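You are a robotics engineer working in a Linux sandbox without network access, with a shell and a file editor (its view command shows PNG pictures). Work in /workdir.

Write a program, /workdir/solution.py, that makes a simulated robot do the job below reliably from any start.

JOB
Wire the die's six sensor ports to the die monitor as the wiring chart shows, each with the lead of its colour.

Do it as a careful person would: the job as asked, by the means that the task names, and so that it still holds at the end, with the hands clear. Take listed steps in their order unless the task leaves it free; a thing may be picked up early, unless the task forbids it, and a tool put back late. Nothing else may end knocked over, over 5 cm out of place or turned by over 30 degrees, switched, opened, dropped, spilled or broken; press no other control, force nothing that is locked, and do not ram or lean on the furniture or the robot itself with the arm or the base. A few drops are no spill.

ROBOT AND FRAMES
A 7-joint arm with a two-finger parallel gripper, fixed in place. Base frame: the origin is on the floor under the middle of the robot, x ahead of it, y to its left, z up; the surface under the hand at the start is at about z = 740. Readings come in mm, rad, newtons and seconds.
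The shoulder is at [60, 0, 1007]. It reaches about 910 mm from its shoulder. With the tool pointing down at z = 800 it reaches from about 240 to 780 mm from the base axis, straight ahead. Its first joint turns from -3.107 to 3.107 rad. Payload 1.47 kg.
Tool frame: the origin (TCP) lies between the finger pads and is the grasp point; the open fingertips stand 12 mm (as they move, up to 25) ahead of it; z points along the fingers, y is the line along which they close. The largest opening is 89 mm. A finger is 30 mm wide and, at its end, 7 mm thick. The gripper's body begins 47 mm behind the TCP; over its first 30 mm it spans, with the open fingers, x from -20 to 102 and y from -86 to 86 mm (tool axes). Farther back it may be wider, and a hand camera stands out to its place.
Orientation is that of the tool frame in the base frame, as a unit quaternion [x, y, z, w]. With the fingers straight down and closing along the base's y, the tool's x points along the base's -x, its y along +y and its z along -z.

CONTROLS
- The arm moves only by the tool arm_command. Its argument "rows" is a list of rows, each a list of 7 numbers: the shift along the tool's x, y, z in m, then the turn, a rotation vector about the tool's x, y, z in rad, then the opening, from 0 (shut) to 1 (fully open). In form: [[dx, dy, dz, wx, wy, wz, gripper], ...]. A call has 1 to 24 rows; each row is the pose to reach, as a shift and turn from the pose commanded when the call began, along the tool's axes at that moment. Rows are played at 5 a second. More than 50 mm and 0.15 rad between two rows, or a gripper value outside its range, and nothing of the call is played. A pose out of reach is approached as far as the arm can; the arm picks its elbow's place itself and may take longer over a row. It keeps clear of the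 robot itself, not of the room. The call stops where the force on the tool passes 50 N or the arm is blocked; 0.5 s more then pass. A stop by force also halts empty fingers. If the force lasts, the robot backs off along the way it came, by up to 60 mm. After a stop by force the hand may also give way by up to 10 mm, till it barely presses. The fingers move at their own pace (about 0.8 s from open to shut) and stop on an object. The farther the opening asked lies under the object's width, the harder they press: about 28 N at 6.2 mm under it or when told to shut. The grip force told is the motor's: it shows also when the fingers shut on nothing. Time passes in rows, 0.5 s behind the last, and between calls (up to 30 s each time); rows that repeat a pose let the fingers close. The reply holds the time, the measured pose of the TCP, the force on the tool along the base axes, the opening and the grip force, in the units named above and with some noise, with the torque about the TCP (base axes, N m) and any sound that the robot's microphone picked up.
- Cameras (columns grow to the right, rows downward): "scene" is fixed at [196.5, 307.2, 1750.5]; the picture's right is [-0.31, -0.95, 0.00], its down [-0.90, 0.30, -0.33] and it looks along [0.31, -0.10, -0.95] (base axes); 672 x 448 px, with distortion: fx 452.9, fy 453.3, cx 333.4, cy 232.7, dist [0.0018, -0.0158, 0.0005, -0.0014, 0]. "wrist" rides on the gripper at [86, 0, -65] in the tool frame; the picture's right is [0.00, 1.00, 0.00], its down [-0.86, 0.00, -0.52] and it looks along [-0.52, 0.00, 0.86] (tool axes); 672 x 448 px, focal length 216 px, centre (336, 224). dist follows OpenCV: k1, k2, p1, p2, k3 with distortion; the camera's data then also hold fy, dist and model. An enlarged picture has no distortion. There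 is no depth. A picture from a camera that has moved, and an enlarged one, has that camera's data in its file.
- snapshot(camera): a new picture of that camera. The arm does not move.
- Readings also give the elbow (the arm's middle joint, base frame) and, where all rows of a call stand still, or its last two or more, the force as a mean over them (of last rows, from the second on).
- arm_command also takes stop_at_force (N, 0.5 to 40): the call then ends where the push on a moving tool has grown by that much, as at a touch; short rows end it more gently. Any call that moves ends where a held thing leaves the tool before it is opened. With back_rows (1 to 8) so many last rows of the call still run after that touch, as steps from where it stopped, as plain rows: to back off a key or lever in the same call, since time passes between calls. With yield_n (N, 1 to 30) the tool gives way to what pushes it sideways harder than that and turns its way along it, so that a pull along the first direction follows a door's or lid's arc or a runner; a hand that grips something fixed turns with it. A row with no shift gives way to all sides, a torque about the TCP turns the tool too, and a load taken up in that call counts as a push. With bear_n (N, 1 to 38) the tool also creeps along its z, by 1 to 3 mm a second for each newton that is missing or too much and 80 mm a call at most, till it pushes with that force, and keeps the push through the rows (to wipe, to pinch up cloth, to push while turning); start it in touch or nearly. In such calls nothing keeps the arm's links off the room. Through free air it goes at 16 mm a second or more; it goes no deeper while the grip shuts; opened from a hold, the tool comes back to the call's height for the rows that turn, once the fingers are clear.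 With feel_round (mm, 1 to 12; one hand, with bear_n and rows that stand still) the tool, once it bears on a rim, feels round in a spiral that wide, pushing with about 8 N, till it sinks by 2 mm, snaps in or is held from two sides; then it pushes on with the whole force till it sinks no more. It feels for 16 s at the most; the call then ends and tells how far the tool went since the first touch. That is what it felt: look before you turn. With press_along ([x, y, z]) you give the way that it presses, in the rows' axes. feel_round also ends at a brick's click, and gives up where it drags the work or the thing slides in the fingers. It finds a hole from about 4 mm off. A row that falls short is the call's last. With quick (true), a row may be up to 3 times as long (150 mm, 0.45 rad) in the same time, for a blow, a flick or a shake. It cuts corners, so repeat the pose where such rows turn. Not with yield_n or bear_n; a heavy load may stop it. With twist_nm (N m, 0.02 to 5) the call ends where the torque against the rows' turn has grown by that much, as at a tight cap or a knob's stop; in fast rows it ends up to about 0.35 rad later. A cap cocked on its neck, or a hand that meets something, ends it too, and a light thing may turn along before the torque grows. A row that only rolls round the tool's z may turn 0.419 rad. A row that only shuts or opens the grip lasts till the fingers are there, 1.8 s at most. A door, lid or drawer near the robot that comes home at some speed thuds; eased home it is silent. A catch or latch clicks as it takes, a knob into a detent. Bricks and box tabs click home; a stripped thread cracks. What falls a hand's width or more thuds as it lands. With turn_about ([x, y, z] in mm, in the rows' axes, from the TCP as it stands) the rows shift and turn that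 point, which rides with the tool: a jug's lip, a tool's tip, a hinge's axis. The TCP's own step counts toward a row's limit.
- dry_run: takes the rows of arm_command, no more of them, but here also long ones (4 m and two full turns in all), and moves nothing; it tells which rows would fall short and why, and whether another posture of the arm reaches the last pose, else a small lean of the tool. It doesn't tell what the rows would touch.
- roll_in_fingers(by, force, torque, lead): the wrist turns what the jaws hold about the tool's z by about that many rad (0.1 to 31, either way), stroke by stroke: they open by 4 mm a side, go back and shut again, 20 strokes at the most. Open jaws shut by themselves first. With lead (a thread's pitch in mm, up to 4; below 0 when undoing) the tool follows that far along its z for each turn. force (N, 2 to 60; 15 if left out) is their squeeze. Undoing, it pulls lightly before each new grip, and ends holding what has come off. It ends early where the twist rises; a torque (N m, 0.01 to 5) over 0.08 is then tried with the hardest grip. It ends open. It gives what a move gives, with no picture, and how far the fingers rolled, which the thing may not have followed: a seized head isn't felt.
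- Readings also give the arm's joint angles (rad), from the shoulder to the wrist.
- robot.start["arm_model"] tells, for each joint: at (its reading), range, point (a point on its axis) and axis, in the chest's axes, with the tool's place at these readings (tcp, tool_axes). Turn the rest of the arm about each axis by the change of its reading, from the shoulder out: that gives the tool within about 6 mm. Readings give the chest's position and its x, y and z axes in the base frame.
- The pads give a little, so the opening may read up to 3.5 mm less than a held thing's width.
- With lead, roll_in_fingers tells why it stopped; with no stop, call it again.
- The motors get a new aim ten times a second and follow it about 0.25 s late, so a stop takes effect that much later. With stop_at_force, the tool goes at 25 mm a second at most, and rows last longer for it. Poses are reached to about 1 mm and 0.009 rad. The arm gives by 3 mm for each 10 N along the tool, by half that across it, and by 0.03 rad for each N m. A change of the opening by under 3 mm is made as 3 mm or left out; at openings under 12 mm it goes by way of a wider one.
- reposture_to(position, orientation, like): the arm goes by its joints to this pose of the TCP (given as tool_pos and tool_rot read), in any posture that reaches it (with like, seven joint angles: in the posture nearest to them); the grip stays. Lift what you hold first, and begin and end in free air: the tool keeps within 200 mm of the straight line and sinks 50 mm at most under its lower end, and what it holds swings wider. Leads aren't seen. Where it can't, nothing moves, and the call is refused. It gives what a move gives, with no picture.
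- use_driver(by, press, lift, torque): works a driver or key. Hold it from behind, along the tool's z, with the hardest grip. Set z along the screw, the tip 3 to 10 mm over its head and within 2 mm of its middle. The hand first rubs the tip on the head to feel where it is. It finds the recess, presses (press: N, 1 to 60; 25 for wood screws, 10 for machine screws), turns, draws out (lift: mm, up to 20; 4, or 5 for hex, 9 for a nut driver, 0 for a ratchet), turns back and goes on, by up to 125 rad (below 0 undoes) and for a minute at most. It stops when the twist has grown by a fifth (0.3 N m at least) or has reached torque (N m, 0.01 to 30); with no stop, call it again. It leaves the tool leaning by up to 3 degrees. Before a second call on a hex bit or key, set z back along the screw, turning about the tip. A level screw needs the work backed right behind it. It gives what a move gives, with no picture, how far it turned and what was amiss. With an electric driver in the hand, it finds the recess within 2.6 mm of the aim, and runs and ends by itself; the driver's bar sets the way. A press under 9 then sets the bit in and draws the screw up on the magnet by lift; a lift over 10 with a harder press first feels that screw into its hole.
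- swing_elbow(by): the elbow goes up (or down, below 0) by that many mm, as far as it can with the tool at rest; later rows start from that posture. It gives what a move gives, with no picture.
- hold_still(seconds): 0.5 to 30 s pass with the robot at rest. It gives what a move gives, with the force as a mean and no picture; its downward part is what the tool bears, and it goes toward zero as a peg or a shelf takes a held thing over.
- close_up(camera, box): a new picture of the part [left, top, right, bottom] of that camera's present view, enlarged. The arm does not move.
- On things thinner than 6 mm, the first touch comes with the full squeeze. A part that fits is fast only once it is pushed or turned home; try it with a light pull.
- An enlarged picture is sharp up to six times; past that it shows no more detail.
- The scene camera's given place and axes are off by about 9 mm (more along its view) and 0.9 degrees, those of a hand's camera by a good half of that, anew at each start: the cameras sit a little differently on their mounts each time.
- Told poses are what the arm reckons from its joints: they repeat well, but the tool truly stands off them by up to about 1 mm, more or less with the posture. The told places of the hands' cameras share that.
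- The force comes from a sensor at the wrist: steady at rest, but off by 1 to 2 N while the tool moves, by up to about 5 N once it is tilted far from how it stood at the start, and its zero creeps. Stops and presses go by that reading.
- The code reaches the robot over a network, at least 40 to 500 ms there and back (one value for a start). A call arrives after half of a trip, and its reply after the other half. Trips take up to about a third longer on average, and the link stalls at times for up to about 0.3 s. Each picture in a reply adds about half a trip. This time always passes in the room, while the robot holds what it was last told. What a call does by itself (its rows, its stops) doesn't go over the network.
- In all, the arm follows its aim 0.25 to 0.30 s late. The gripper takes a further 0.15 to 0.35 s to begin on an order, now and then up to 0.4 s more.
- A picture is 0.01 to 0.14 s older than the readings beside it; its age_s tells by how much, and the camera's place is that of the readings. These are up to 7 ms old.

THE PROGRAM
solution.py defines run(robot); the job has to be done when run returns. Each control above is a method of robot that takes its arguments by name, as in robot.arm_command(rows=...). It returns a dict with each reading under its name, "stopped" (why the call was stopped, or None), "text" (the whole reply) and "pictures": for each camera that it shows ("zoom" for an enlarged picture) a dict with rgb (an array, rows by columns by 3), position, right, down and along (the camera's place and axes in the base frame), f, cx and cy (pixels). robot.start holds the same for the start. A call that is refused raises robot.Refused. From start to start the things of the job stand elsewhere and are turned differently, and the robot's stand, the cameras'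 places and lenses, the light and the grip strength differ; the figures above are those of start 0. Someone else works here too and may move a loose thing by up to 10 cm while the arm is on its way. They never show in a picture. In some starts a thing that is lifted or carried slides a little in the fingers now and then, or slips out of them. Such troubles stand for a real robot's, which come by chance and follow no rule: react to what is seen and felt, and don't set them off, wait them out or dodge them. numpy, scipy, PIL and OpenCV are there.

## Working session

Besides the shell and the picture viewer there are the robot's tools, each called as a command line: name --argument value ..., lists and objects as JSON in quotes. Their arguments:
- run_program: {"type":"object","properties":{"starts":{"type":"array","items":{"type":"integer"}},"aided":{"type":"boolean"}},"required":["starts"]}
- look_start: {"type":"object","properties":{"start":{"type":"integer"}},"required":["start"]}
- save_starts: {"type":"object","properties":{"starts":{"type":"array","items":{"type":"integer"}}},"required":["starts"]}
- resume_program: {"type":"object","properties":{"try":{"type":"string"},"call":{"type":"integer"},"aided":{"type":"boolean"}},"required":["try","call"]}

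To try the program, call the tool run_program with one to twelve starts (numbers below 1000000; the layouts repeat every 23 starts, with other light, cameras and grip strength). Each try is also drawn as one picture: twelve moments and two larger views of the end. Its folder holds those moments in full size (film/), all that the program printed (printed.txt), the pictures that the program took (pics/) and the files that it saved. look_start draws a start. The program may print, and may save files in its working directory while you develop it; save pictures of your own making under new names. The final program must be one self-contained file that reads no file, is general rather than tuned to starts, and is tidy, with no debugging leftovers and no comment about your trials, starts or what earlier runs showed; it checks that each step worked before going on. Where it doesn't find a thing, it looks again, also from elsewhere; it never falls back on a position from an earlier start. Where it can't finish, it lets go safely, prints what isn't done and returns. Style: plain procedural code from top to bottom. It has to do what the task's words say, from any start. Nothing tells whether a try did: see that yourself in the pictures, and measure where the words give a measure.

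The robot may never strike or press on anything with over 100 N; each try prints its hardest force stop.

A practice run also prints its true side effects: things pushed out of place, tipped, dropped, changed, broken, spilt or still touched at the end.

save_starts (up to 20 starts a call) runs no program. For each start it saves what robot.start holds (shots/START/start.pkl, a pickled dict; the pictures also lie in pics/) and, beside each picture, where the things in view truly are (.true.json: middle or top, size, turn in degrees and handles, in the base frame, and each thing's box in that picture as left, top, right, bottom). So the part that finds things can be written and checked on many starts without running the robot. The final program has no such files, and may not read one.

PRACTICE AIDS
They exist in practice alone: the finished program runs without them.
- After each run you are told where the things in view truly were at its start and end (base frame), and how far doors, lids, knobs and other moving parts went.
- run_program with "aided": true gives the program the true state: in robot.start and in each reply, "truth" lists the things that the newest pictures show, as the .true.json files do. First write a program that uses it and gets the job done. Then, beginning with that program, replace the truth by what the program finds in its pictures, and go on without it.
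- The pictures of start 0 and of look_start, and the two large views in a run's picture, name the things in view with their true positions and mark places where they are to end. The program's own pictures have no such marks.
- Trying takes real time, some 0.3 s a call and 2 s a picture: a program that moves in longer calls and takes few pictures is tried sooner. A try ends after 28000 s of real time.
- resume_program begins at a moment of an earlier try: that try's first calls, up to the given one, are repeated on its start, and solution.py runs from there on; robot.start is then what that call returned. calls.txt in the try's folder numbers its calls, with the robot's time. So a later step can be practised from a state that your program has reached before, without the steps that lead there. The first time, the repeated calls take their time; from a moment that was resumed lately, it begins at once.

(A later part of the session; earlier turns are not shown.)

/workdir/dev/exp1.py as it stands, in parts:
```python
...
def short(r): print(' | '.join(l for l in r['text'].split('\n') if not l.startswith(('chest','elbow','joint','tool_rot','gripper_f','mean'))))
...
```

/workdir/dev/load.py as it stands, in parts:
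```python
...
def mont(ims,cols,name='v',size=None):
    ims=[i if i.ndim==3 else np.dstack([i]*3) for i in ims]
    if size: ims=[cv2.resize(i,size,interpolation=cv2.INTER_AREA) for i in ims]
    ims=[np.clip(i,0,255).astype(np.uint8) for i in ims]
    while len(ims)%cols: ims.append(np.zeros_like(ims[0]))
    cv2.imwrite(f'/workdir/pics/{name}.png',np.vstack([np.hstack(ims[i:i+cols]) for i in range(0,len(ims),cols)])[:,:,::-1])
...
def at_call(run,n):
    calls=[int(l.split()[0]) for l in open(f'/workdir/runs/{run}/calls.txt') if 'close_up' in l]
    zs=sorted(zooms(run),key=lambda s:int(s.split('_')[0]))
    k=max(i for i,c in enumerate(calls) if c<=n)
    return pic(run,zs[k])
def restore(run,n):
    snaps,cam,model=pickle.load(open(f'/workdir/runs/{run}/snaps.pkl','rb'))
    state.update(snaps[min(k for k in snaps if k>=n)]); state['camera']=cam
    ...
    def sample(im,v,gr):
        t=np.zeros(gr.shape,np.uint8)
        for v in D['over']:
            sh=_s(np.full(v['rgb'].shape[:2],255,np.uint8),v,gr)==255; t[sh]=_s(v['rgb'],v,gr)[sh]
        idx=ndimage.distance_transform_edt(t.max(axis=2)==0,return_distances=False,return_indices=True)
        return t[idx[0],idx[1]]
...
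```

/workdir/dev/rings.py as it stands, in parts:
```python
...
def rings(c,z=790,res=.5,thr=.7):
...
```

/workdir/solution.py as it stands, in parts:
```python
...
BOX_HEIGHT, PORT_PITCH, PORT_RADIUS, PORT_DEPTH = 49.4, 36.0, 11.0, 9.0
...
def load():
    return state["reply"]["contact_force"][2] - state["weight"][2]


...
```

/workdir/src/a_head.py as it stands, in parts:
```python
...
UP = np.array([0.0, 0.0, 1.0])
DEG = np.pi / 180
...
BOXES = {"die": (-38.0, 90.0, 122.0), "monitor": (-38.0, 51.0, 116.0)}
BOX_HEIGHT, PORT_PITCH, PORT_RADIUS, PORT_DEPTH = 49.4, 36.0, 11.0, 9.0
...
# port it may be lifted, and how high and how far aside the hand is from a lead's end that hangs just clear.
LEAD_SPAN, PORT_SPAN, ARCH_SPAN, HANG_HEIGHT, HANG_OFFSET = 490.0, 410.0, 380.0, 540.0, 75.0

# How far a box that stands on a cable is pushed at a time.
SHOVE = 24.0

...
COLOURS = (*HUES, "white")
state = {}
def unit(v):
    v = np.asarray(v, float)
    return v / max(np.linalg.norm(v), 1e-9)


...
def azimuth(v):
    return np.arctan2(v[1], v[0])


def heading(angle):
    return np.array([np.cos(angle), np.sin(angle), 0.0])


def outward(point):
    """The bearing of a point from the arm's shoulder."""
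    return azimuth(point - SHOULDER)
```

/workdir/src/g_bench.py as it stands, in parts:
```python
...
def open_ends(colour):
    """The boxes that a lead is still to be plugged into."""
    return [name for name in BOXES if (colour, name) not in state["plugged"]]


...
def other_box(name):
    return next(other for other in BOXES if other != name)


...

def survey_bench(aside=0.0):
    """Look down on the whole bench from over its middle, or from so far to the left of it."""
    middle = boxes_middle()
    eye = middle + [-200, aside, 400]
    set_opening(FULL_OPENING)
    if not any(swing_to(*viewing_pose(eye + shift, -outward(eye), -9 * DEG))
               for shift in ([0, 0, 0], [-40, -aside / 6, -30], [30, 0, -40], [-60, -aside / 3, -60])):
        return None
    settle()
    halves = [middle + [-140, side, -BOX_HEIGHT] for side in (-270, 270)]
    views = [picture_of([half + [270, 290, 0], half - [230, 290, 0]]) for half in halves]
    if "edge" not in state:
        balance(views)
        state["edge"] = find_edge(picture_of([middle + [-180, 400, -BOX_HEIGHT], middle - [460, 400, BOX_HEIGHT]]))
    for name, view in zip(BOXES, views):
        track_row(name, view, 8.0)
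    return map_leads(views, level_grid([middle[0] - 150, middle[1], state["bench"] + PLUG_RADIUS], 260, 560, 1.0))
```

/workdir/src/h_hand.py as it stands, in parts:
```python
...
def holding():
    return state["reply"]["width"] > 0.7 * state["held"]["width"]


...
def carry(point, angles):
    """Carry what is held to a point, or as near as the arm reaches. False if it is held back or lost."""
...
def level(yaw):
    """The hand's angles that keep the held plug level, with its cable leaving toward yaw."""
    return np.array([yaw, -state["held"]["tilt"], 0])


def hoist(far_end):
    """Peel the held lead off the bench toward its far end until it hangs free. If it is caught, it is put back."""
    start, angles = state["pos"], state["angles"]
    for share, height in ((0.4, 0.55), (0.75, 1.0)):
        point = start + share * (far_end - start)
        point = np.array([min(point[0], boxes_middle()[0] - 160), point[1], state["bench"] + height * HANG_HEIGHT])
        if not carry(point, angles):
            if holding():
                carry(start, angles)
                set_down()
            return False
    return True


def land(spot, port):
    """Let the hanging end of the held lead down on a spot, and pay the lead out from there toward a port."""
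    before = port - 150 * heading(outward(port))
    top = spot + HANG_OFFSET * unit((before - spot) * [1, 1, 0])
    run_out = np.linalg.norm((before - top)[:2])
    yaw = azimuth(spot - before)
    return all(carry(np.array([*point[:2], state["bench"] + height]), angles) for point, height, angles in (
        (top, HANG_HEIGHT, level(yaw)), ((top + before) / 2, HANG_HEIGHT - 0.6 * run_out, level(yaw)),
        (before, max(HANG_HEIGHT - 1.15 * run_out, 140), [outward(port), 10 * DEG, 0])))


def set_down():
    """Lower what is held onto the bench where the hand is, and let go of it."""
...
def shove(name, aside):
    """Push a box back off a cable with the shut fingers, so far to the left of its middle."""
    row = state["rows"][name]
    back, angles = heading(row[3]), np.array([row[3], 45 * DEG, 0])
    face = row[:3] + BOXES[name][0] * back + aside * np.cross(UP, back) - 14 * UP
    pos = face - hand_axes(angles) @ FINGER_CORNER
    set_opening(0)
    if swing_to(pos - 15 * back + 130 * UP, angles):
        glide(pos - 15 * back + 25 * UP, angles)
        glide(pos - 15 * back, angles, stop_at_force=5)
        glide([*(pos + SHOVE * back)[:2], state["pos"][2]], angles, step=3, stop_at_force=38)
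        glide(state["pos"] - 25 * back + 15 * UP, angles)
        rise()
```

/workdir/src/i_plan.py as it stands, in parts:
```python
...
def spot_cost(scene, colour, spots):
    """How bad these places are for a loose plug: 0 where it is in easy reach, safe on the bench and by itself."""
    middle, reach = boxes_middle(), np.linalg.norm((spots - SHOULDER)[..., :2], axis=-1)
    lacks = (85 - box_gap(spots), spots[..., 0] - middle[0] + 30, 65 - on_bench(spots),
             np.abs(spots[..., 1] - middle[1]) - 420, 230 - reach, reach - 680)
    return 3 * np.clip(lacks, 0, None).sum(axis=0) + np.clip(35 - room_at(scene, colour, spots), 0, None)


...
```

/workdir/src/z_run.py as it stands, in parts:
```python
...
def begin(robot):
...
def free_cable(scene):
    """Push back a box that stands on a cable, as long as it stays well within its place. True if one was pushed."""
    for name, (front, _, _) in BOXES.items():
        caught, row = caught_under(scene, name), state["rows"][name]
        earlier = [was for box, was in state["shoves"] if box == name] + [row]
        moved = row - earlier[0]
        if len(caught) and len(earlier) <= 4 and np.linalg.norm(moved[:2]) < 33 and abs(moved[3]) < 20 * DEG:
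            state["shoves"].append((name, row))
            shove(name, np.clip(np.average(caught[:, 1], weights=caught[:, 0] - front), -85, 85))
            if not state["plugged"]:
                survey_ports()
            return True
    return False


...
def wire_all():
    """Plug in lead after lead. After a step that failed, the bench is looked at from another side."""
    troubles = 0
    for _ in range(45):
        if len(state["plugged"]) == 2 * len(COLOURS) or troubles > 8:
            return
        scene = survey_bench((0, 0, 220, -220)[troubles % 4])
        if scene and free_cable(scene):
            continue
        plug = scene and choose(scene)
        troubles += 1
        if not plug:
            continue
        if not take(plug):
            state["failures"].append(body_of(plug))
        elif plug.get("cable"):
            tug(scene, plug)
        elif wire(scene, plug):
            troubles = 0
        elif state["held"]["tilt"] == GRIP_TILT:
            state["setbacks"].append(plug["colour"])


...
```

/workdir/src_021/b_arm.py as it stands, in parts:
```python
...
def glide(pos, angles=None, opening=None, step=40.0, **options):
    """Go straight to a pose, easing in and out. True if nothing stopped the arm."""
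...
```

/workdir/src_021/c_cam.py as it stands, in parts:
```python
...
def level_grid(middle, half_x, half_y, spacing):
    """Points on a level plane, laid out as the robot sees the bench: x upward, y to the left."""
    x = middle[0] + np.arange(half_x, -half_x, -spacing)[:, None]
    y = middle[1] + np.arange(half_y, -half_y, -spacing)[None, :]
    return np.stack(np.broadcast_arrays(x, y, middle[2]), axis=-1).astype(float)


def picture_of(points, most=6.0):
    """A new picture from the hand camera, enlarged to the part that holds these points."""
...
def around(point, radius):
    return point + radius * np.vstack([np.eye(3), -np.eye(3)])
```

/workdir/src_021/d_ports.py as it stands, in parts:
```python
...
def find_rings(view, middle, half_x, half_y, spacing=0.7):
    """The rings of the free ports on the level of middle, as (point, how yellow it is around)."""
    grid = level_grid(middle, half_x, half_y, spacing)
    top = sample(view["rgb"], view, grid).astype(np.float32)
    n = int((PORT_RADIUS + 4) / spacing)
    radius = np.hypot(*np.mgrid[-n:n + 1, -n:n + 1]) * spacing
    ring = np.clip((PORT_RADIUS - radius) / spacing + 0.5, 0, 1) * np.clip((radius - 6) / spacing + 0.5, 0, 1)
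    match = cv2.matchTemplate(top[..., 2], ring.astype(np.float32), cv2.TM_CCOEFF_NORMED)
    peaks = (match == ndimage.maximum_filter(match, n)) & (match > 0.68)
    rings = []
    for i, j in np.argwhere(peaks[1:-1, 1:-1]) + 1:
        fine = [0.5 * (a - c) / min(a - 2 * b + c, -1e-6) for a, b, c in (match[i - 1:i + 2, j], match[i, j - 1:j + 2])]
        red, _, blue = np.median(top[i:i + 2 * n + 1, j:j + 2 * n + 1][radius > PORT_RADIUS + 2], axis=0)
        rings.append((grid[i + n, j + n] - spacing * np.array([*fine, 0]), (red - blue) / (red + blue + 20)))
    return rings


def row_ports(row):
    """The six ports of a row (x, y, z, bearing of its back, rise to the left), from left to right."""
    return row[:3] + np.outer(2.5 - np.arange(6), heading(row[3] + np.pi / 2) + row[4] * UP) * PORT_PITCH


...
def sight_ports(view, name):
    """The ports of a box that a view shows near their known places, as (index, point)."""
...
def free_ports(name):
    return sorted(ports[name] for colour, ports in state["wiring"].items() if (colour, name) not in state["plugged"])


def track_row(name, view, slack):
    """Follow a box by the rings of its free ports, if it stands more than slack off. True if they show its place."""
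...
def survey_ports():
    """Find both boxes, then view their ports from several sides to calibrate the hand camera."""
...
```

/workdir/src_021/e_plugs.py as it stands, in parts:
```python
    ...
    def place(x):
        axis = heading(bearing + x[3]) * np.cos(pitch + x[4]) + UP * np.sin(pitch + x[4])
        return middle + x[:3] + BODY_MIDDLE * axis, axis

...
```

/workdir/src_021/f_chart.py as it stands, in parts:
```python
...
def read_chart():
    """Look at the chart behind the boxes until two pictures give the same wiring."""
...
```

```bash
cd /workdir && cat dev/dbg.py dev/exp6.py dev/lg.py dev/load.py; ls; ls tries 2>/dev/null | tail -20; nproc
```

```text
import pickle as _pk, time as _tm
np.set_printoptions(precision=1, suppress=True, linewidth=220)
_log = open('log.txt', 'w')
_n = [0]
def _say(*a):
    print(_n[0], '%.0fs' % state.get('reply', {}).get('time', 0), *a, file=_log, flush=True)
def _fmt(x):
    if isinstance(x, dict):
        if 'tip' in x: return '<%s %s %.0f %s>' % (x['colour'], np.round(body_of(x), 1), azimuth(x['axis']) / DEG, ' '.join('%s=%.2f' % (k[:3], x[k]) for k in ('score', 'share', 'cable') if k in x))
        if 'plugs' in x: return 'scene(%s)' % ' '.join('%s%d/%d' % (c[0], len(p), crossings(x, c)) for c, p in x['plugs'].items())
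        if 'rgb' in x: return 'view'
        if 'tool_pos' in x: return 'reply'
        return str(x)
    if isinstance(x, (tuple, list)): return '(' + ', '.join(_fmt(v) for v in x) + ')'
    if isinstance(x, np.ndarray): return np.array2string(x, precision=2 if np.abs(x).max() < 4 else 1)
    if isinstance(x, float): return '%.2f' % x
    return str(x)
def _wrap(name, extra=None, only=None):
    if name not in globals(): return
    f = globals()[name]
    def g(*a, **k):
        r = f(*a, **k)
        if only is None or only(r): _say(name, _fmt(a), k or '', '->', _fmt(r), extra(r) if extra else '')
        return r
    globals()[name] = g
def _rd(r):
    q = state['reply']; return 'pos %s F %s w %s stop %s heard %s' % (state['pos'], q['contact_force'], q['width'], str(q['stopped'])[8:60], q.get('heard'))
for _f in ('choose', 'look_closely', 'plug_in', 'lay', 'survey_bench', 'hoist', 'land', 'lift_over', 'spread', 'tug', 'check_ports', 'reseat', 'shove'): _wrap(_f)
_wrap('take', lambda r: (_fmt(state.get('held')), state['reply']['width']) if r else _rd(r))
_see0 = see_held
_wrap('see_held', lambda r: '%s tilt %.1f match %.2f' % (state['held']['grasp'][0], np.arcsin(state['held']['grasp'][1][2]) / DEG, state['held'].get('match', 0)))
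_wrap('press', lambda r: 'tip-port %s ' % (held_tip() - min((p for n in BOXES for p in row_ports(state['rows'][n])), key=lambda p: np.linalg.norm(p - held_tip()))) + _rd(r))
def _tp(r):
    port = min((p for n in BOXES for p in row_ports(state['rows'][n])), key=lambda p: np.linalg.norm(p - held_tip()))
    d = held_tip() - port; y = state['angles'][0]
    return np.array([d @ heading(y), d @ heading(y + np.pi / 2), d[2]])
_wrap('sweep', lambda r: _rd(r))
def _bear(a, ang, f, st):
    r = _bear0(a, ang, f, st); _bl.append('%.1f@%s/%.0fN' % (r, _tp(0), load())); return r
_bear0, bear, _bl = bear, _bear, []
def _after(r):
    out = ' '.join(_bl); _bl.clear()
    if r:
        g = state['held']['grasp']; _see0(); out += ' seen %s tilt %.1f' % (_tp(0), np.arcsin(state['held']['grasp'][1][2]) / DEG); state['held']['grasp'] = g
    return out
_wrap('push_home', _after)
_wrap('glide', lambda r: (_rd(r), state['reply']['joint angles']), lambda r: not r and not (state['pos'][2] < 775 and state['reply']['stopped']))
_wrap('hop', _rd, lambda r: not r)
_wrap('track_row', lambda r: _fmt(list(state['rows'].values())), lambda r: not r)
_wrap('survey_ports', lambda r: (_fmt(state['mount'] * [1, 1, 1, 57.3, 57.3, 57.3]), _fmt([v * [1, 1, 1, 57.3, 180] for v in state.get('rows', {}).values()])))
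_wrap('calibrate'); _wrap('read_chart')
class _R:
    def __init__(s, r): s.r = r; s.Refused = r.Refused; s.start = r.start
    def __getattr__(s, k):
        f = getattr(s.r, k)
        def g(**a):
            try: q = f(**a)
            except s.r.Refused as e:
                _say('REFUSED', k, _fmt(np.array(a.get('position', [0.]))), str(e)[:100]); raise
            _n[0] += 1
            if q.get('heard') and q.get('heard') != 'snap': _say('HEARD', k, q.get('heard'))
            if 'width' in q: _snaps[_n[0]] = {k: (set(v) if isinstance(v, set) else dict(v) if k in ('rows', 'held') else list(v) if isinstance(v, list) else v) for k, v in state.items() if k not in ('robot', 'reply', 'camera', 'model')}
            return q
        return g
_snaps = {}
_bad = [0]
class _Abort(Exception): pass
def _count(name):
    f = globals()[name]
    def g(*a, **k):
        r = f(*a, **k)
        if not r:
            _bad[0] += 1
            if _bad[0] >= globals().get('_MAXBAD', 5): raise _Abort
        return r
    globals()[name] = g
for _f in ('take', 'wire'): _count(_f)
_wrap('carry', _rd, lambda r: not r)
def _dump(name, obj): _pk.dump(obj, open(name + '.pkl', 'wb'))
def _things(r):
    t = r.get('truth') or []
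    return t['things'] if isinstance(t, dict) else t
_run0 = run
def run(robot):
    t = _tm.time()
    try: globals().get('_main', _run0)(_R(robot))
    except _Abort: print('aborted')
    finally:
        _dump('snaps', (_snaps, state.get('camera'), state.get('model')))
        print('plugged', len(state['plugged']), 'bad', _bad[0], 'real %.0f' % (_tm.time() - t))
def _resume(robot, run, n):
    snaps, cam, model = _pk.load(open('/workdir/runs/%s/snaps.pkl' % run, 'rb'))
    state['sounds'] = ''; state.update(snaps[n]); state.update(robot=robot, camera=cam, model=model); _n[0] = n
    note(robot.start)
def _main(robot):
    for run, n in (('018_start10', 312), ('018_start8', 361)):
        snaps = _pk.load(open('/workdir/runs/%s/snaps.pkl' % run, 'rb'))[0]
        if np.linalg.norm(snaps[n + 1]['pos'] - robot.start['tool_pos']) < 3: break
    _resume(robot, run, n + 1); _n[0] = n; state['aside'] = -1.0
    note(robot.start)
    print(plug_in('die'))
import sys,re
def lg(run,full=False,lo=0,hi=99999):
    out=[]
    for l in open(f'/workdir/runs/{run}/log.txt'):
        l=re.sub(r'scene\([^)]*\)| sco=[0-9.]+|in row \d+: ','',l.rstrip()); l=re.sub(r'\((\'|")\{\'colour.*','',l); l=re.sub(r' +',' ',l).replace('[ ','[').replace(' ]',']')
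        l=l.replace('the force on the tool changed by as much as','force')
        n=int(l.split()[0]); w=l.split()[2]
        if not lo<=n<=hi: continue
        if w in ('calibrate','read_chart','survey_bench'): continue
        if w in ('track_row','survey_ports','sweep') and not full: continue
        if w in('carry_to','take','plug_in','see_held','lay','hoist','lift_over','land') and '-> True' in l and not full: continue
        if w=='look_closely' and 'None' not in l and not full: continue
        l=re.sub(r'^(\d+) \d+s ',r'\1 ',l); l=re.sub(r'push_home \(.*?\) -> ','push ',l).replace('choose () -> ','')
        if not full:
            if w=='push_home' and 'True' in l and l.count('@')<=2: out[-1]+=' OK'; continue
            if w=='choose':
                l=re.sub(r'\.\d*','',l); l=re.sub(r' 74\d\]',']',l).replace('<','').replace('>','').replace('>,','').replace(')','').replace('monitor','mon')
                if out and out[-1].endswith('OK') and len(out[-1])<150: out[-1]+=' | '+l; continue
            if w=='glide': l=re.sub(r'^(\d+) glide \((\[.*?\]).*?-> False \(["\'](.*?) heard.*',r'\1 glide \2 \3',l)
        out.append(l[:220])
    return out
if __name__=='__main__':
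    a=sys.argv[1:]
    for r in a[0].split(','): print('==',r); print('\n'.join(lg(r,len(a)>1 and a[1]=='f',*map(int,a[2:]))))
import glob,pickle,sys,os
src=''.join(open(f).read() for f in sorted(glob.glob('/workdir/src/*.py')))
exec(compile(src,'src','exec'))
np.set_printoptions(precision=2, suppress=True, linewidth=200)
_s=pickle.load(open('/workdir/shots/0/start.pkl','rb'))
state.update(model={k: np.array(v, float) for k, v in _s["arm_model"].items()},chest=np.array(_s["chest position"], float),mount=np.zeros(6),bench=740.)
def data(n,run='009'):
    D=pickle.load(open(f'/workdir/runs/{run}_start{n}/data.pkl','rb')); state.update({k:D[k] for k in ('mount','rows','bench')}); state['rows']={k:np.r_[v,0][:5] for k,v in state['rows'].items()}; return D
STARTS=[0,11,13,14,15,16,17,18,19,21,22,29]
def mont(ims,cols,name='v',size=None):
    ims=[i if i.ndim==3 else np.dstack([i]*3) for i in ims]
    if size: ims=[cv2.resize(i,size,interpolation=cv2.INTER_AREA) for i in ims]
    ims=[np.clip(i,0,255).astype(np.uint8) for i in ims]
    while len(ims)%cols: ims.append(np.zeros_like(ims[0]))
    cv2.imwrite(f'/workdir/pics/{name}.png',np.vstack([np.hstack(ims[i:i+cols]) for i in range(0,len(ims),cols)])[:,:,::-1])
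import json
def pic(run,name):
    f=f'/workdir/runs/{run}/pics/{name}'
    c=json.load(open(f+'.json')); c['rgb']=cv2.imread(f+'.png')[:,:,::-1].copy(); return as_view(c)
def zooms(run): return sorted(os.path.basename(f)[:-4] for f in glob.glob(f'/workdir/runs/{run}/pics/*_zoom.png'))
def true_plugs(D):
    out=[]
    for t in D['truth']:
        if not t['name'].endswith('plug'): continue
        c=np.array(t['centre']); lead=[l for l in D['truth'] if l['name']==t['name'].replace('plug','lead')][0]
        y=t['yaw']*DEG; d=np.array([-np.sin(y),np.cos(y),0]); d*=np.sign(d@(c-np.array(lead['centre'])))
        out.append((t['name'].split()[0],c,d))
    return out
def at_call(run,n):
    calls=[int(l.split()[0]) for l in open(f'/workdir/runs/{run}/calls.txt') if 'close_up' in l]
    zs=sorted(zooms(run),key=lambda s:int(s.split('_')[0]))
    k=max(i for i,c in enumerate(calls) if c<=n)
    return pic(run,zs[k])
def restore(run,n):
    snaps,cam,model=pickle.load(open(f'/workdir/runs/{run}/snaps.pkl','rb'))
    state.update(snaps[min(k for k in snaps if k>=n)]); state['camera']=cam
def show(items,cols=3,size=(600,400),gain=1.4):
    ims=[]
    for run,n in items:
        im=np.clip(at_call(run,n)['rgb']*gain,0,255).astype(np.uint8); cv2.putText(im,f'{run[4:]} {n}',(5,25),0,0.8,(255,0,255),2); ims.append(im)
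    mont(ims,cols,size=size)
def overheads(run):
    out=[]; done=0
    for l in open(f'/workdir/runs/{run}/log.txt'):
        if ' survey_bench ' not in l: continue
        n=int(l.split()[0])
        try: restore(run,n-2)
        except Exception: continue
        fin=[c for c in COLOURS if not open_ends(c)]
        if len(fin)>done:
            done=len(fin); m=boxes_middle(); g=level_grid(m+[20,0,0],110,310,1.4); top=np.zeros(g.shape,np.uint8)
            for k in (n-1,n):
                v=at_call(run,k); sh=sample(np.full(v['rgb'].shape[:2],255,np.uint8),v,g)==255; top[sh]=sample(v['rgb'],v,g)[sh]
            top=np.clip(top*(150/np.median(top)),0,255).astype(np.uint8); cv2.putText(top,f'{run[:3]}/{run[9:]} {n}',(3,14),0,0.5,(255,0,255),1); out.append(top)
    return out
def sheet(runs,cols=4,first=0):
    ims=[]
    for r in runs:
        o=overheads(r)[first:first+cols]; ims+=o+[np.zeros((158,443,3),np.uint8)]*(cols-len(o))
    mont(ims,cols,size=(443,158))
def topview(n,sp=2.0,hx=300,hy=600,z=3):
    D=data(n,'012' if n<12 else '009'); m=boxes_middle()
    g=level_grid([m[0]-130,m[1],state['bench']+z],hx,hy,sp); top=np.zeros(g.shape,np.uint8)
    vs=D['over']=[v if isinstance(v,dict) else [w for w in v if isinstance(w,dict) and 'rgb' in w][0] for v in D['over']]
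    for v in vs:
        sh=sample(np.full(v['rgb'].shape[:2],255,np.uint8),v,g)==255; top[sh]=sample(v['rgb'],v,g)[sh]
    return D,g,top
PAL={'red':(255,0,0),'orange':(255,140,0),'yellow':(255,255,0),'green':(0,255,0),'blue':(60,90,255),'white':(255,255,255)}
def draw_scene(sc,label=''):
    g=sc['grid']; im=np.zeros(g.shape,np.uint8)+40
    px=lambda p:np.round((g[0,0]-p)[...,:2]).astype(int)
    for c,p in sc['points'].items():
        q=px(p); im[q[:,0],q[:,1]]=PAL[c]
    for c,gs in sc['gaps'].items():
        for l in gs:
            a,b=px(l[0]),px(l[-1]); cv2.line(im,(int(a[1]),int(a[0])),(int(b[1]),int(b[0])),(255,0,255),1)
    for c,ps in sc['plugs'].items():
        for p in ps: a=px(p['tip']); cv2.circle(im,(int(a[1]),int(a[0])),5,PAL[c],1)
    cv2.putText(im,label,(5,30),0,1,(255,0,255),2); return im
def scene_of(n):
    D,g,top=topview(n,2.0,270,590); state['plugged']=set(); balance(D['over']); m=boxes_middle()
    global sample
    _s=sample
    def sample(im,v,gr):
        t=np.zeros(gr.shape,np.uint8)
        for v in D['over']:
            sh=_s(np.full(v['rgb'].shape[:2],255,np.uint8),v,gr)==255; t[sh]=_s(v['rgb'],v,gr)[sh]
        idx=ndimage.distance_transform_edt(t.max(axis=2)==0,return_distances=False,return_indices=True)
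        return t[idx[0],idx[1]]
    state['edge']=find_edge(D['over'][0]); sample=_s
    state['wiring']={c:{'die':a,'monitor':b} for c,a,b in zip(COLOURS,(2,5,0,3,1,4),(5,2,3,1,0,4))}
    return D,map_leads(D['over'],level_grid([m[0]-150,m[1],state['bench']+7.5],260,560,1.0))
def scene_at(run,n):
    restore(run,n-1); m=boxes_middle(); vs=[at_call(run,n-1),at_call(run,n)]
    if 'edge' not in state or state.get('_e')!=run and 'front' in state: state['edge']=(np.array([m[0]-305,0,740.]),np.array([1.,0,0])); state['_e']=run
    return vs,map_leads(vs,level_grid([m[0]-150,m[1],state['bench']+7.5],260,560,1.0))
dev
pics
runs
shots
sol_022.py
solution.py
src
src_018
src_021
start0
2
```

```bash
cd /workdir && python3 dev/lg.py 022_start6,022_start18 ; grep -h "survey_ports\|shove" runs/022_start6/log.txt runs/022_start18/log.txt | cut -c1-230; grep -h " land " runs/022_start{9,3}/log.txt | cut -c1-120
```

```text
== 022_start6
48 glide ((568.01, 96.21, 786.40), [-0.04 0.79 0.]) {'step': 3, 'stop_at_force': 38} -> False ('pos [554.9 93.1 785.4] F [-28.1, -3.0, 8.5] w 0.0 stop heard None', [0.335, 0.482, 0.045, 2.571, 0.473, -0.703, -0.087])
49 glide [529.9 94. 800.4] pos [543.1 96.1 800.6] F [-1.9, -0.1, 0.7] w 0.0 stop
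50 shove (die, -57.31) -> None
86 glide ((575.50, 89.42, 785.90), [-0. 0.79 0.]) {'step': 3, 'stop_at_force': 38} -> False ('pos [561.9 86.4 785.2] F [-30.8, -3.8, 9.8] w 0.0 stop heard None', [0.286, 0.487, 0.049, 2.564, 0.405, -0.702, -0.091])
87 glide [536.9 86.5 800.2] pos [551.3 88.8 800.8] F [-1.8, 0.0, 0.6] w 0.0 stop
88 shove (die, -60.72) -> None
126 shove (die, -68.62) -> None
157 orange [341 100] -98 OK | 198 orange [330 348] 127
211 spread ([334.8 342.4 769.6], [-0.95 -0.44 0.]) -> None OK | 250 green [326 576] 97 OK | 295 green [441 184] -135 OK | 331 blue [318 488] 90 OK | 376 blue [443 219] -128
389 spread ([445.7 222.9 769.6], [0.91 -0.44 0.]) -> None OK | 425 white [454 507] 90 OK | 467 white [420 98] -128 OK | 505 yellow [532 107] -90 OK | 545 yellow [288 347] 179 cab=1
561 tug (, <yellow [288.5 347.8 748.1] 179 cab=1.00>) -> None
566 yellow [289 479] 159 cab=1
582 tug (, <yellow [289.2 479.3 748.1] 159 cab=1.00>) -> None
587 yellow [344 508] -173 OK | 626 red [610 -38] -83
635 glide [611.5 -42. 796.6] pos [609.8 -37.9 781.] F [0.2, 2.3, -2.0] w 14.8 stop the force on the tool changed by as much a
635 carry ([611.5 -42. 796.6], [1.7 0. 0.]) -> False pos [609.8 -37.9 781.] F [0.2, 2.3, -2.0] w 14.8 stop the force on the tool changed by as much a heard None
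637 take (<red [610.6 -38.2 748.1] -83>) -> False pos [610.1 -39.1 875.7] F [0.2, 0.3, 0.2] w 26.8 stop heard None
642 red [619 -37] -75
651 glide [621.8 -39.5 796.5] pos [619.7 -36. 779.6] F [-0.1, 1.9, -2.0] w 14.8 stop the force on the tool changed by as much a
651 carry ([621.8 -39.5 796.5], [1.86 0. 0.]) -> False pos [619.7 -36. 779.6] F [-0.1, 1.9, -2.0] w 14.8 stop the force on the tool changed by as much a heard None
653 take (<red [619.2 -37.7 748.1] -75>) -> False pos [619.7 -36.9 875.3] F [0.2, 0.0, 0.3] w 26.8 stop heard None
663 glide ((593.44, 58.94, 785.40), [0.07 0.79 0.]) {'step': 3, 'stop_at_force': 38} -> False ('pos [580.6 56. 782.3] F [-26.5, -4.2, 7.3] w 0.0 stop heard None', [0.279, 0.503, -0.15, 2.541, 0.021, -0.663, 0.091])
664 glide [555.7 54.3 797.3] pos [568.7 57.7 800.5] F [-1.2, 0.6, 1.1] w 0.0 stop
665 shove (die, -85.00) -> None
670 red [627 -42] -60
696 red [354 52] -98
740 push True 0.0@[0.4 1.3 -3.6]/11N 2.6@[2.7 -0.3 -8.]/11N 4.9@[2.2 -0.6 -12.9]/12N seen [2.5 -0.9 -12.6] tilt 28.2
748 red [313 340] 180 OK
== 022_start18
50 shove (monitor, 72.12) -> None
88 shove (monitor, 82.95) -> None
126 shove (monitor, 85.00) -> None
164 shove (monitor, 85.00) -> None
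195 orange [364 -68] -90 OK | 235 orange [373 393] 142
248 spread ([374.6 391.2 768.6], [-0.66 -0.44 0.]) -> None OK | 288 blue [322 496] 90 OK | 333 blue [373 260] -143
348 see_held () -> False [-22.4 0.8 35.] tilt 25.0 match 0.57
350 plug_in (die) -> False
362 blue [362 262] -143 OK | 399 yellow [446 146] -90 OK | 439 yellow [281 347] 179 cab=1
455 tug (, <yellow [281.7 347.2 747.1] 179 cab=1.00>) -> None
460 yellow [282 475] 158 cab=1
476 tug (, <yellow [282.9 475.2 747.1] 158 cab=1.00>) -> None
481 yellow [303 502] 165 OK | 519 green [419 512] 82 OK | 562 green [422 230] -135 OK | 598 red [466 121] -120 OK | 638 red [298 381] 165 OK | 675 white [525 -20] -90 OK
715 white [350 348] 165 OK
26 34s survey_ports ()  -> True ('[-1.68  1.93  0.08  0.35 -0.11  0.24]', '([612.4 151.9 793.1  -2.2  -0.2], [621.5 433.1 790.1   2.9   0.1])')
50 69s shove (die, -57.31)  -> None 
76 104s survey_ports ()  -> True ('[-1.88  1.45  0.04  0.26 -0.08  0.23]', '([618.  150.  792.8  -0.2  -0.1], [621.5 433.2 789.7   2.9  -0.1])')
88 126s shove (die, -60.72)  -> None 
114 161s survey_ports ()  -> True ('[-1.58  1.77  0.07  0.31 -0.12  0.24]', '([623.  148.4 792.5   1.6  -0.1], [621.5 433.1 789.9   2.9   0. ])')
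126 183s shove (die, -68.62)  -> None 
152 217s survey_ports ()  -> True ('[-1.78  1.92  0.07  0.34 -0.1   0.26]', '([629.5 146.8 792.3   4.   -0.2], [621.3 433.  790.    2.8  -0.2])')
665 1299s shove (die, -85.00)  -> None 
26 35s survey_ports ()  -> True ('[ 0.7  0.4 -6.   0.5  0.5 -0.1]', '([615.9 154.1 790.3   1.4  -0.4], [601.7 423.  792.2  14.4   3.3])')
50 67s shove (monitor, 72.12)  -> None 
76 101s survey_ports ()  -> True ('[ 1.1  0.5 -5.7  0.5  0.4 -0.1]', '([616.  154.1 790.    1.3  -0.6], [610.6 428.  792.    9.9   2.8])')
88 122s shove (monitor, 82.95)  -> None 
114 154s survey_ports ()  -> True ('[ 1.   1.  -5.7  0.6  0.4 -0.1]', '([615.9 154.1 790.1   1.3  -0.6], [619.3 432.5 792.    5.7   1.9])')
126 175s shove (monitor, 85.00)  -> None 
152 208s survey_ports ()  -> True ('[ 0.7  0.6 -5.7  0.5  0.5 -0.1]', '([616.  154.1 790.1   1.4  -0.4], [628.5 436.7 791.1   1.6   0.7])')
164 231s shove (monitor, 85.00)  -> None 
190 264s survey_ports ()  -> True ('[ 1.1  0.5 -5.9  0.5  0.4 -0.1]', '([615.9 154.  790.    1.3  -0.4], [637.  439.7 789.   -4.5   0.6])')
54 116s land ([500.5 352.3 747.5], [695.7 -30.9 790.4])  -> True 
136 294s land ([487.  270.4 747.5], [ 702.  -102.   790.5])  -> True 
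217 466s land ([466.6  -2.3 747.5], [700.8 358.4 789.8])  -> True 
300 649s land ([ 476.5 -188.3  747.5], [701.2 178.3 789.1])  -> True 
379 828s land ([493.5 311.9 747.5], [698.7 -66.  790.5])  -> True 
455 1008s land ([470.5 449.8 747.5], [685.5  77.4 790.2])  -> True 
482 1098s land ([470.5 449.8 747.5], [685.5  77.4 790.2])  -> True 
524 1216s land ([470.9 449.9 747.5], [685.9  77.5 790.2])  -> True 
566 1329s land ([470.9 449.4 747.5], [685.9  77.  790.2])  -> True 
608 1443s land ([471.2 449.7 747.5], [686.2  77.3 790.2])  -> True 
54 111s land ([415.2 -16.6 747.4], [668.  331.3 789.3])  -> True 
148 292s land ([423.1  18.5 747.4], [675.9 366.4 789.4])  -> True 
228 459s land ([422.8  60.1 747.4], [684.6 401.2 789.4])  -> True 
309 630s land ([406.6 407.3 747.4], [659.4  59.4 789.7])  -> True 
389 807s land ([ 426.2 -105.4  747.4], [650.8 261.3 789.3])  -> True 
469 983s land ([441.6 503.4 747.4], [656.6 131.  789.6])  -> True 
```

```bash
cd /workdir && ls runs/022_start6 && cat runs/022_start6/printed.txt | head -40; ls runs | wc -l; df -h /workdir | tail -1
```

```text
calls.txt
film
film.png
log.txt
pics
printed.txt
snaps.pkl
solution.py
plugged 12 bad 3 real 982
63
/dev/vda        252G  3.4G   78G   5% /
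```

```bash
cd /workdir && cp -r src src_022 && python3 - <<'EOF'
import re
def sub(f,a,b):
    s=open(f).read(); assert s.count(a)==1,(f,a,s.count(a)); open(f,'w').write(s.replace(a,b))
sub('src/a_head.py','490.0, 410.0, 380.0, 540.0, 75.0','490.0, 410.0, 380.0, 520.0, 85.0')
sub('src/a_head.py','SHOVE = 24.0','SHOVE = 20.0')
sub('src/h_hand.py','''def hoist(far_end):''','''def hanging(point):
    """The hand's angles for holding a lead high over a point, its cable arching outward."""
    return np.array([outward(point), 20 * DEG, 0])


def hoist(far_end):''')
sub('src/h_hand.py','''        if not carry(point, angles):
            if holding():''','''        if not carry(point, angles if height < 1 else hanging(point)):
            if holding():''')
sub('src/h_hand.py','''    top = spot + HANG_OFFSET * unit((before - spot) * [1, 1, 0])
    run_out = np.linalg.norm((before - top)[:2])
    yaw = azimuth(spot - before)
    return all(carry(np.array([*point[:2], state["bench"] + height]), angles) for point, height, angles in (
        (top, HANG_HEIGHT, level(yaw)), ((top + before) / 2, HANG_HEIGHT - 0.6 * run_out, level(yaw)),
        (before, max(HANG_HEIGHT - 1.15 * run_out, 140), [outward(port), 10 * DEG, 0])))''','''    top = spot - HANG_OFFSET * heading(outward(spot))
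    middle, run_out = (top + before) / 2, np.linalg.norm((before - top)[:2])
    return all(carry(np.array([*point[:2], state["bench"] + height]), angles) for point, height, angles in (
        (top, HANG_HEIGHT, hanging(top)), (middle, HANG_HEIGHT - 0.55 * run_out, hanging(middle)),
        (before, max(HANG_HEIGHT - 1.1 * run_out, 140), [outward(port), 10 * DEG, 0])))''')
sub('src/h_hand.py','''        glide([*(pos + SHOVE * back)[:2], state["pos"][2]], angles, step=3, stop_at_force=38)
        glide(state["pos"] - 25 * back + 15 * UP, angles)''','''        goal = np.array([*(pos + SHOVE * back)[:2], state["pos"][2]])
        for force in (38, 10):
            glide(goal, angles, step=3, stop_at_force=force)
            if state["reply"]["stopped"]:
                break
        glide(state["pos"] - 35 * back + 15 * UP, angles)''')
sub('src/h_hand.py','''    """Push a box back off a cable with the shut fingers, so far to the left of its middle."""''','''    """Push a box back off a cable with the shut fingers, so far to the left of its middle.

    The arm gives under the load, so a second push makes up for what the first one falls short.
    """''')
sub('src/i_plan.py','reach - 680','reach - 640')
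sub('src/d_ports.py','cv2.matchTemplate(top[..., 2], ring','cv2.matchTemplate(top.min(axis=2), ring')
EOF
cat > dev/t_rings.py <<'EOF'
from load import *
import collections
res=collections.Counter(); bad=[]
for run in ['022_start3','022_start5','022_start6','022_start9','022_start18']+sorted(os.path.basename(p) for p in glob.glob('/workdir/runs/021_*')):
    for l in open(f'/workdir/runs/{run}/log.txt'):
        if ' survey_bench ' not in l: continue
        n=int(l.split()[0])
        try: restore(run,n)
        except Exception: continue
        if not state['wiring']: continue
        for name,k in (('die',n-1),('monitor',n)):
            v=at_call(run,k); seen={i:p for i,p in sight_ports(v,name)}; free=free_ports(name)
            for i in range(6):
                res[(name,'free' if i in free else 'in',i in seen)]+=1
                if i in seen and i not in free: bad.append((run,k,name,i,[c for c in COLOURS if state['wiring'][c][name]==i],np.round(seen[i]-row_ports(state['rows'][name])[i],1)))
print(res)
for b in bad[:30]: print(b)
EOF
cd dev && time python3 t_rings.py
```

```text
Counter({('monitor', 'free', True): 520, ('die', 'free', True): 500, ('die', 'in', False): 457, ('monitor', 'in', False): 449, ('die', 'free', False): 14, ('monitor', 'free', False): 3, ('die', 'in', True): 1})
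('022_start5', 522, 'die', 4, ['white'], array([-0.3,  0.3, -0. ]))
real	0m7.986s
user	0m7.170s
sys	0m0.691s
```

```bash
cd /workdir/dev && python3 - <<'EOF'
from load import *
run='022_start5'
ims=[]
for n in (481,522,523):
    try:
        restore(run,n); v=at_call(run,n); g=level_grid(state['rows']['die'][:3],60,130,0.45); ims.append(sample(v['rgb'],v,g)*1.3)
    except Exception as e: print(e)
mont(ims,1)
EOF
cd /workdir; python3 dev/lg.py 022_start5 f 440 540 | cut -c1-160 | tail -20; grep survey_bench runs/022_start5/log.txt | cut -c1-60 | tail -4
```

```text
454 take (<yellow [313.4 359.1 747.5] -173>) -> True 
456 lift_over ([590.2 252.3 789.7], [594.1 73.7 789.3]) -> True
460 see_held () -> True [-26.9 0.2 38.4] tilt 24.8 match 0.82
473 push True 2.6@[0.4 -0.3 -3.9]/10N 5.2@[-0.6 -0.1 -9.1]/13N seen [2. -0. -9.3] tilt 29.3
476 plug_in (monitor) -> True
481 <red [527.5 -151.8 747.5] -90>
485 look_closely (<red [527.5 -151.8 747.5] -90>) -> (<red [529.9 -153.6 747.3] -89 sha=1.00>, )
490 take (<red [527.5 -151.8 747.5] -90>) -> True 
492 hoist ([514.5 377.2 747.5]) -> True
496 land ([385.1 374.3 747.5], [600.1 1.9 789.4]) -> True
501 see_held () -> True [-27.1 0.1 38.5] tilt 24.9 match 0.75
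503 glide ([573.4 36.5 835.1], [0.07 1.14 0.]) {'stop_at_force': 8} -> False ('pos [566.7 36.4 836.1] F [-1.8, -0.8, 0.4] w 14.8 stop the force on the tool chan
509 see_held () -> False [-29.4 0.1 32.5] tilt 15.5 match 0.78
511 plug_in (die) -> False
518 lay ([436.3 -113. 747.5], [0.1 -0.99 0.]) -> True
523 <red [431.9 -114.6 747.5] -98>
527 look_closely (<red [431.9 -114.6 747.5] -98>) -> (<red [433.2 -117.1 747.] -92 sha=1.00>, )
532 take (<red [431.9 -114.6 747.5] -98>) -> True 
534 hoist ([352.1 313.2 747.5]) -> True
538 land ([385.4 374.2 747.5], [600.4 1.8 789.4]) -> True
445 922s survey_bench (220)  -> scene(r2/1 y1/0) 
481 994s survey_bench (0)  -> scene(r2/0) 
523 1103s survey_bench (0)  -> scene(r2/0) 
578 1224s survey_bench (0)  -> scene(r1/0) 
```

View /workdir/pics/v.png

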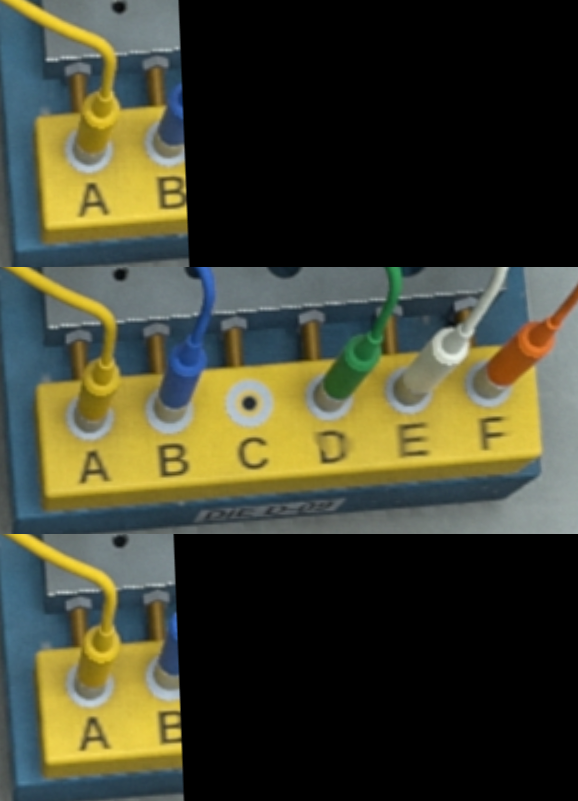

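```bash
cd /workdir/dev && cat > t_rings2.py <<'EOF'
from load import *
def rings2(view, middle, half_x, half_y, spacing=0.7):
    grid = level_grid(middle, half_x, half_y, spacing)
    top = sample(view["rgb"], view, grid).astype(np.float32)
    n = int((PORT_RADIUS + 4) / spacing)
    radius = np.hypot(*np.mgrid[-n:n + 1, -n:n + 1]) * spacing
    ring = np.clip((PORT_RADIUS - radius) / spacing + 0.5, 0, 1) * np.clip((radius - 6) / spacing + 0.5, 0, 1)
    match = cv2.matchTemplate(top.min(axis=2), ring.astype(np.float32), cv2.TM_CCOEFF_NORMED)
    peaks = (match == ndimage.maximum_filter(match, n)) & (match > 0.55)
    out=[]
    for i, j in np.argwhere(peaks[1:-1, 1:-1]) + 1:
        p=top[i:i + 2 * n + 1, j:j + 2 * n + 1]
        out.append((grid[i+n,j+n],match[i,j],p.max(axis=2)[radius<3].min()/np.median(p.max(axis=2)[ring>0.9])))
    return out
G={'free':[], 'other':[], 'first':[]}
for run in ['022_start3','022_start5','022_start6','022_start9','022_start18']+sorted(os.path.basename(p) for p in glob.glob('/workdir/runs/021_*')):
    calls=[int(l.split()[0]) for l in open(f'/workdir/runs/{run}/calls.txt') if 'close_up' in l]
    for l in open(f'/workdir/runs/{run}/log.txt'):
        n=int(l.split()[0])
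        if ' survey_bench ' in l: ks=(('die',n-1),('monitor',n))
        elif ' see_held ' in l: ks=(('die',n-1),('monitor',n-1))
        elif ' survey_ports ' in l and n<40:
            restore(run,n); v=at_call(run,calls[0])
            for name in BOXES:
                ports=row_ports(state['rows'][name])
                for p,m,d in rings2(v,state['rows'][name][:3],75,135,1.0):
                    if np.linalg.norm(ports-p,axis=1).min()<5: G['first'].append((m,d))
            continue
        else: continue
        try: restore(run,n)
        except Exception: continue
        if not state['wiring'] or (run=='022_start9' and n>450): continue
        for name,k in ks:
            v=at_call(run,k); ports=row_ports(state['rows'][name])[free_ports(name)]
            for p,m,d in rings2(v,state['rows'][name][:3],100,140):
                if len(ports) and np.linalg.norm(ports-p,axis=1).min()<5: G['free'].append((m,d))
                elif np.linalg.norm(row_ports(state['rows'][other_box(name)])-p,axis=1).min()>5: G['other'].append((m,d))
for k,v in G.items():
    v=np.array(v); print(k,len(v),np.percentile(v[:,0],[0,1,5,50,95,99,100]),np.percentile(v[:,1],[0,1,5,50,95,99,100]))
o=np.array(G['other']); print(o[o[:,0]>0.64].round(2).tolist())
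EOF
time python3 t_rings2.py
```

```text
free 1328 [0.55 0.6  0.73 0.9  0.94 0.95 0.96] [0.   0.   0.01 0.1  0.36 0.5  1.04]
other 294 [0.55 0.55 0.55 0.58 0.64 0.67 0.69] [0.35 0.4  0.44 0.57 0.83 0.95 0.98]
first 130 [0.83 0.84 0.86 0.9  0.95 0.95 0.97] [0.   0.   0.01 0.08 0.26 0.35 0.38]
[[0.6399999856948853, 0.46000000834465027], [0.6499999761581421, 0.6899999976158142], [0.6399999856948853, 0.7400000095367432], [0.6700000166893005, 0.699999988079071], [0.6399999856948853, 0.7099999785423279], [0.6899999976158142, 0.699999988079071], [0.6600000262260437, 0.699999988079071], [0.6399999856948853, 0.7099999785423279], [0.6499999761581421, 0.7599999904632568], [0.6399999856948853, 0.7099999785423279], [0.6700000166893005, 0.6499999761581421], [0.6499999761581421, 0.5199999809265137], [0.6499999761581421, 0.5099999904632568], [0.6499999761581421, 0.6899999976158142], [0.6700000166893005, 0.7300000190734863], [0.6499999761581421, 0.7099999785423279], [0.6499999761581421, 0.7200000286102295], [0.6600000262260437, 0.6700000166893005], [0.6600000262260437, 0.6800000071525574], [0.6499999761581421, 0.7099999785423279]]
real	0m15.007s
user	0m14.082s
sys	0m1.007s
```

```bash
cd /workdir && python3 - <<'EOF'
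def sub(f,a,b):
    s=open(f).read(); assert s.count(a)==1,(f,a,s.count(a)); open(f,'w').write(s.replace(a,b))
sub('src/d_ports.py','''        red, _, blue = np.median(top[i:i + 2 * n + 1, j:j + 2 * n + 1][radius > PORT_RADIUS + 2], axis=0)
        rings.append((grid[i + n, j + n] - spacing * np.array([*fine, 0]), (red - blue) / (red + blue + 20)))
''','''        patch = top[i:i + 2 * n + 1, j:j + 2 * n + 1]
        red, _, blue = np.median(patch[radius > PORT_RADIUS + 2], axis=0)
        if patch[radius < 3].max(axis=1).min() < 0.58 * np.median(patch[ring > 0.9].max(axis=1)):
            rings.append((grid[i + n, j + n] - spacing * np.array([*fine, 0]), (red - blue) / (red + blue + 20)))
''')
sub('src/d_ports.py','"""The rings of the free ports on the level of middle, as (point, how yellow it is around)."""','"""The free ports on the level of middle, pale rings round a dark hole, as (point, how yellow it is around)."""')
sub('src/g_bench.py','''        track_row(name, view, 8.0)
''','''        track_row(name, view, 8.0)
        check_ports(name, view)
''')
sub('src/g_bench.py','''def survey_bench(''','''def check_ports(name, view):
    """Forget the plugs that have come out of a box: their ports show empty in the view and again in a closer one."""
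    for index, point in sight_ports(view, name):
        colour = next((c for c, ports in state["wiring"].items() if ports[name] == index), None)
        if (colour, name) in state["plugged"] and index in dict(sight_ports(picture_of(around(point, 60)), name)):
            state["plugged"].remove((colour, name))


def survey_bench(''')
sub('src/z_run.py','''        earlier = [was for box, was in state["shoves"] if box == name] + [row]
        moved = row - earlier[0]
        if len(caught) and len(earlier) <= 4 and np.linalg.norm(moved[:2]) < 33 and abs(moved[3]) < 20 * DEG:
            state["shoves"].append((name, row))
            shove(name, np.clip(np.average(caught[:, 1], weights=caught[:, 0] - front), -85, 85))
            if not state["plugged"]:
                survey_ports()
            return True
''','''        earlier = [(was, aside) for box, was, aside in state["shoves"] if box == name]
        moved = row - (earlier[0][0] if earlier else row)
        if len(earlier) > 4 or np.linalg.norm(moved[:2]) > 33 or abs(moved[3]) > 20 * DEG:
            continue
        if len(caught):
            aside = np.clip(np.average(caught[:, 1], weights=caught[:, 0] - front), -85, 85)
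        elif earlier and not state["plugged"] and row[2] > state["rows"][other_box(name)][2] + 1.5:
            aside = earlier[-1][1]
        else:
            continue
        state["shoves"].append((name, row, aside))
        shove(name, aside)
        if not state["plugged"]:
            survey_ports()
        return True
''')
sub('src/z_run.py','''    """Push back a box that stands on a cable, as long as it stays well within its place. True if one was pushed."""''','''    """Push back a box that stands on a cable, as long as it stays well within its place. True if one was pushed.

    The cable is seen to run under the box, or the box still stands higher than the other one after a push.
    """''')
sub('src/z_run.py','''    """Plug in lead after lead. After a step that failed, the bench is looked at from another side."""''','''    """Plug in lead after lead, until no port shows empty. After a failed step the bench is seen from another side."""''')
sub('src/z_run.py','''        if len(state["plugged"]) == 2 * len(COLOURS) or troubles > 8:
            return
        scene = survey_bench((0, 0, 220, -220)[troubles % 4])
''','''        scene = survey_bench((0, 0, 220, -220)[troubles % 4])
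        if len(state["plugged"]) == 2 * len(COLOURS) or troubles > 8:
            return
''')
s=open('src/z_run.py').read()
s=s[:s.index('def run(robot):')]+'''def do_job():
    """Do what can be done. Gives what is left undone, in words."""
    if not survey_ports():
        return ["no lead is plugged in: the ports of the die and the monitor were not found"]
    if not any(survey_bench(aside) for aside in (0, 120, -120)):
        return ["no lead is plugged in: the hand found no place to see the bench from"]
    state["wiring"] = read_chart()
    if not state["wiring"]:
        return ["no lead is plugged in: the wiring chart could not be read"]
    wire_all()
    return [f"the {colour} lead is not plugged into the {name}" for colour in COLOURS for name in open_ends(colour)]


def run(robot):
    begin(robot)
    try:
        undone = do_job()
    except robot.Refused as refusal:
        undone = [f"the wiring is unfinished: the robot refused a step ({refusal})"]
        if state["grip"] == 0:
            set_down()
    print("Not done: " + "; ".join(undone) + "." if undone else "All six leads are plugged in as the chart shows.")
'''
open('src/z_run.py','w').write(s)
sub('dev/dbg.py',"'tug', 'check_ports', 'reseat', 'shove')","'tug', 'shove')")
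EOF
sed -n '/^def track_row/,/^def box_frame/p' src/d_ports.py
```

```text
def track_row(name, view, slack):
    """Follow a box by the rings of its free ports, if it stands more than slack off. True if they show its place."""
    row, free = state["rows"][name], free_ports(name)
    rings = np.array([point[0] + 1j * point[1] for point, tint in find_rings(view, row[:3], 140, 220)
                      if (tint > 0.25) == (name == "die")])
    if not free or not len(rings):
        return False
    along = 1j * (2.5 - np.array(free)) * PORT_PITCH
    middle, turn = row[0] + 1j * row[1], np.exp(1j * row[3])
    turns = [turn] + [(a - b) / (along[0] - along[-1]) for a in rings for b in rings if a != b and len(free) > 1]
    places = [(middle, turn)] + [(ring - t / abs(t) * along[0], t / abs(t)) for t in turns for ring in rings
                                 if abs(t / turn - 1) < 0.7]
    best = None
    for centre, way in places:
        gaps = rings - (centre + way * along)[:, None]
        gaps = gaps[np.arange(len(free)), np.abs(gaps).argmin(axis=1)]
        seen = np.abs(gaps) < 7
        moved = abs(centre - middle) + 100 * abs(way - turn)
        if seen.any() and (moved == 0 or seen.all()) and moved < 190 and (not best or seen.sum() - moved / 200 > best[0]):
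            best = (seen.sum() - moved / 200, centre, way, along[seen], (centre + way * along + gaps)[seen])
    if not best:
        return False
    _, centre, way, along, found = best
    if np.ptp(along.imag) > 1.5 * PORT_PITCH:
        way = np.exp(1j * np.angle(np.vdot(along - along.mean(), found)))
    centre = (found - way * along).mean()
    if abs(centre - middle) + 60 * abs(way - turn) > slack:
        state["rows"][name] = np.array([centre.real, centre.imag, row[2], np.angle(way), row[4]])
    return True


def box_frame(name, points):
```

```bash
cd /workdir && python3 - <<'EOF'
def sub(f,a,b):
    s=open(f).read(); assert s.count(a)==1,(f,a,s.count(a)); open(f,'w').write(s.replace(a,b))
sub('src/d_ports.py','''        if seen.any() and (moved == 0 or seen.all()) and moved < 190 and (not best or seen.sum() - moved / 200 > best[0]):
            best = (seen.sum() - moved / 200, centre, way, along[seen], (centre + way * along + gaps)[seen])
''','''        score = seen.sum() - moved / 200 - 1.1 * (moved > 0.75 * PORT_PITCH)
        if (moved == 0 or seen.all()) and moved < 190 and score > (best[0] if best else 0):
            best = (score, centre, way, along[seen], (centre + way * along + gaps)[seen])
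''')
sub('src/d_ports.py','''True if they show its place."""
    row, free''','''True if they show its place.

    The rings all look alike, so one of them alone is no proof of a move by a port's pitch or more.
    """
    row, free''')
EOF
cd dev && python3 - <<'EOF'
from load import *
for f in sorted(glob.glob('/workdir/runs/*/snaps.pkl')):
    try: snaps=pickle.load(open(f,'rb'))[0]
    except Exception as e: continue
    prev=None; out=[]
    for n in sorted(snaps):
        r=snaps[n].get('rows')
        if r and prev:
            for k in r:
                d=np.linalg.norm(r[k][:2]-prev[k][:2])
                if d>7 and n>27: out.append((n,k,round(d),round((r[k][3]-prev[k][3])/DEG)))
        prev=r or prev
    if out: print(f[14:-10],out)
EOF
cd ..; cat src/*.py dev/dbg.py > solution.py; python3 -c "import solution" ; rm -f log.txt
```

```text
022_start18 [(55, 'monitor', 11, -5), (93, 'monitor', 11, -4), (131, 'monitor', 11, -4), (169, 'monitor', 8, -6)]
022_start5 [(502, 'die', 36, 0), (510, 'die', 36, 0), (544, 'die', 36, 0), (552, 'die', 36, 0)]
022_start6 [(55, 'die', 7, 2), (131, 'die', 8, 2)]
022_start9 [(488, 'die', 36, 0), (496, 'die', 36, 0), (530, 'die', 36, 0), (538, 'die', 35, 0), (572, 'die', 36, 0), (580, 'die', 36, 0), (614, 'die', 36, 0), (622, 'die', 36, 0)]
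```

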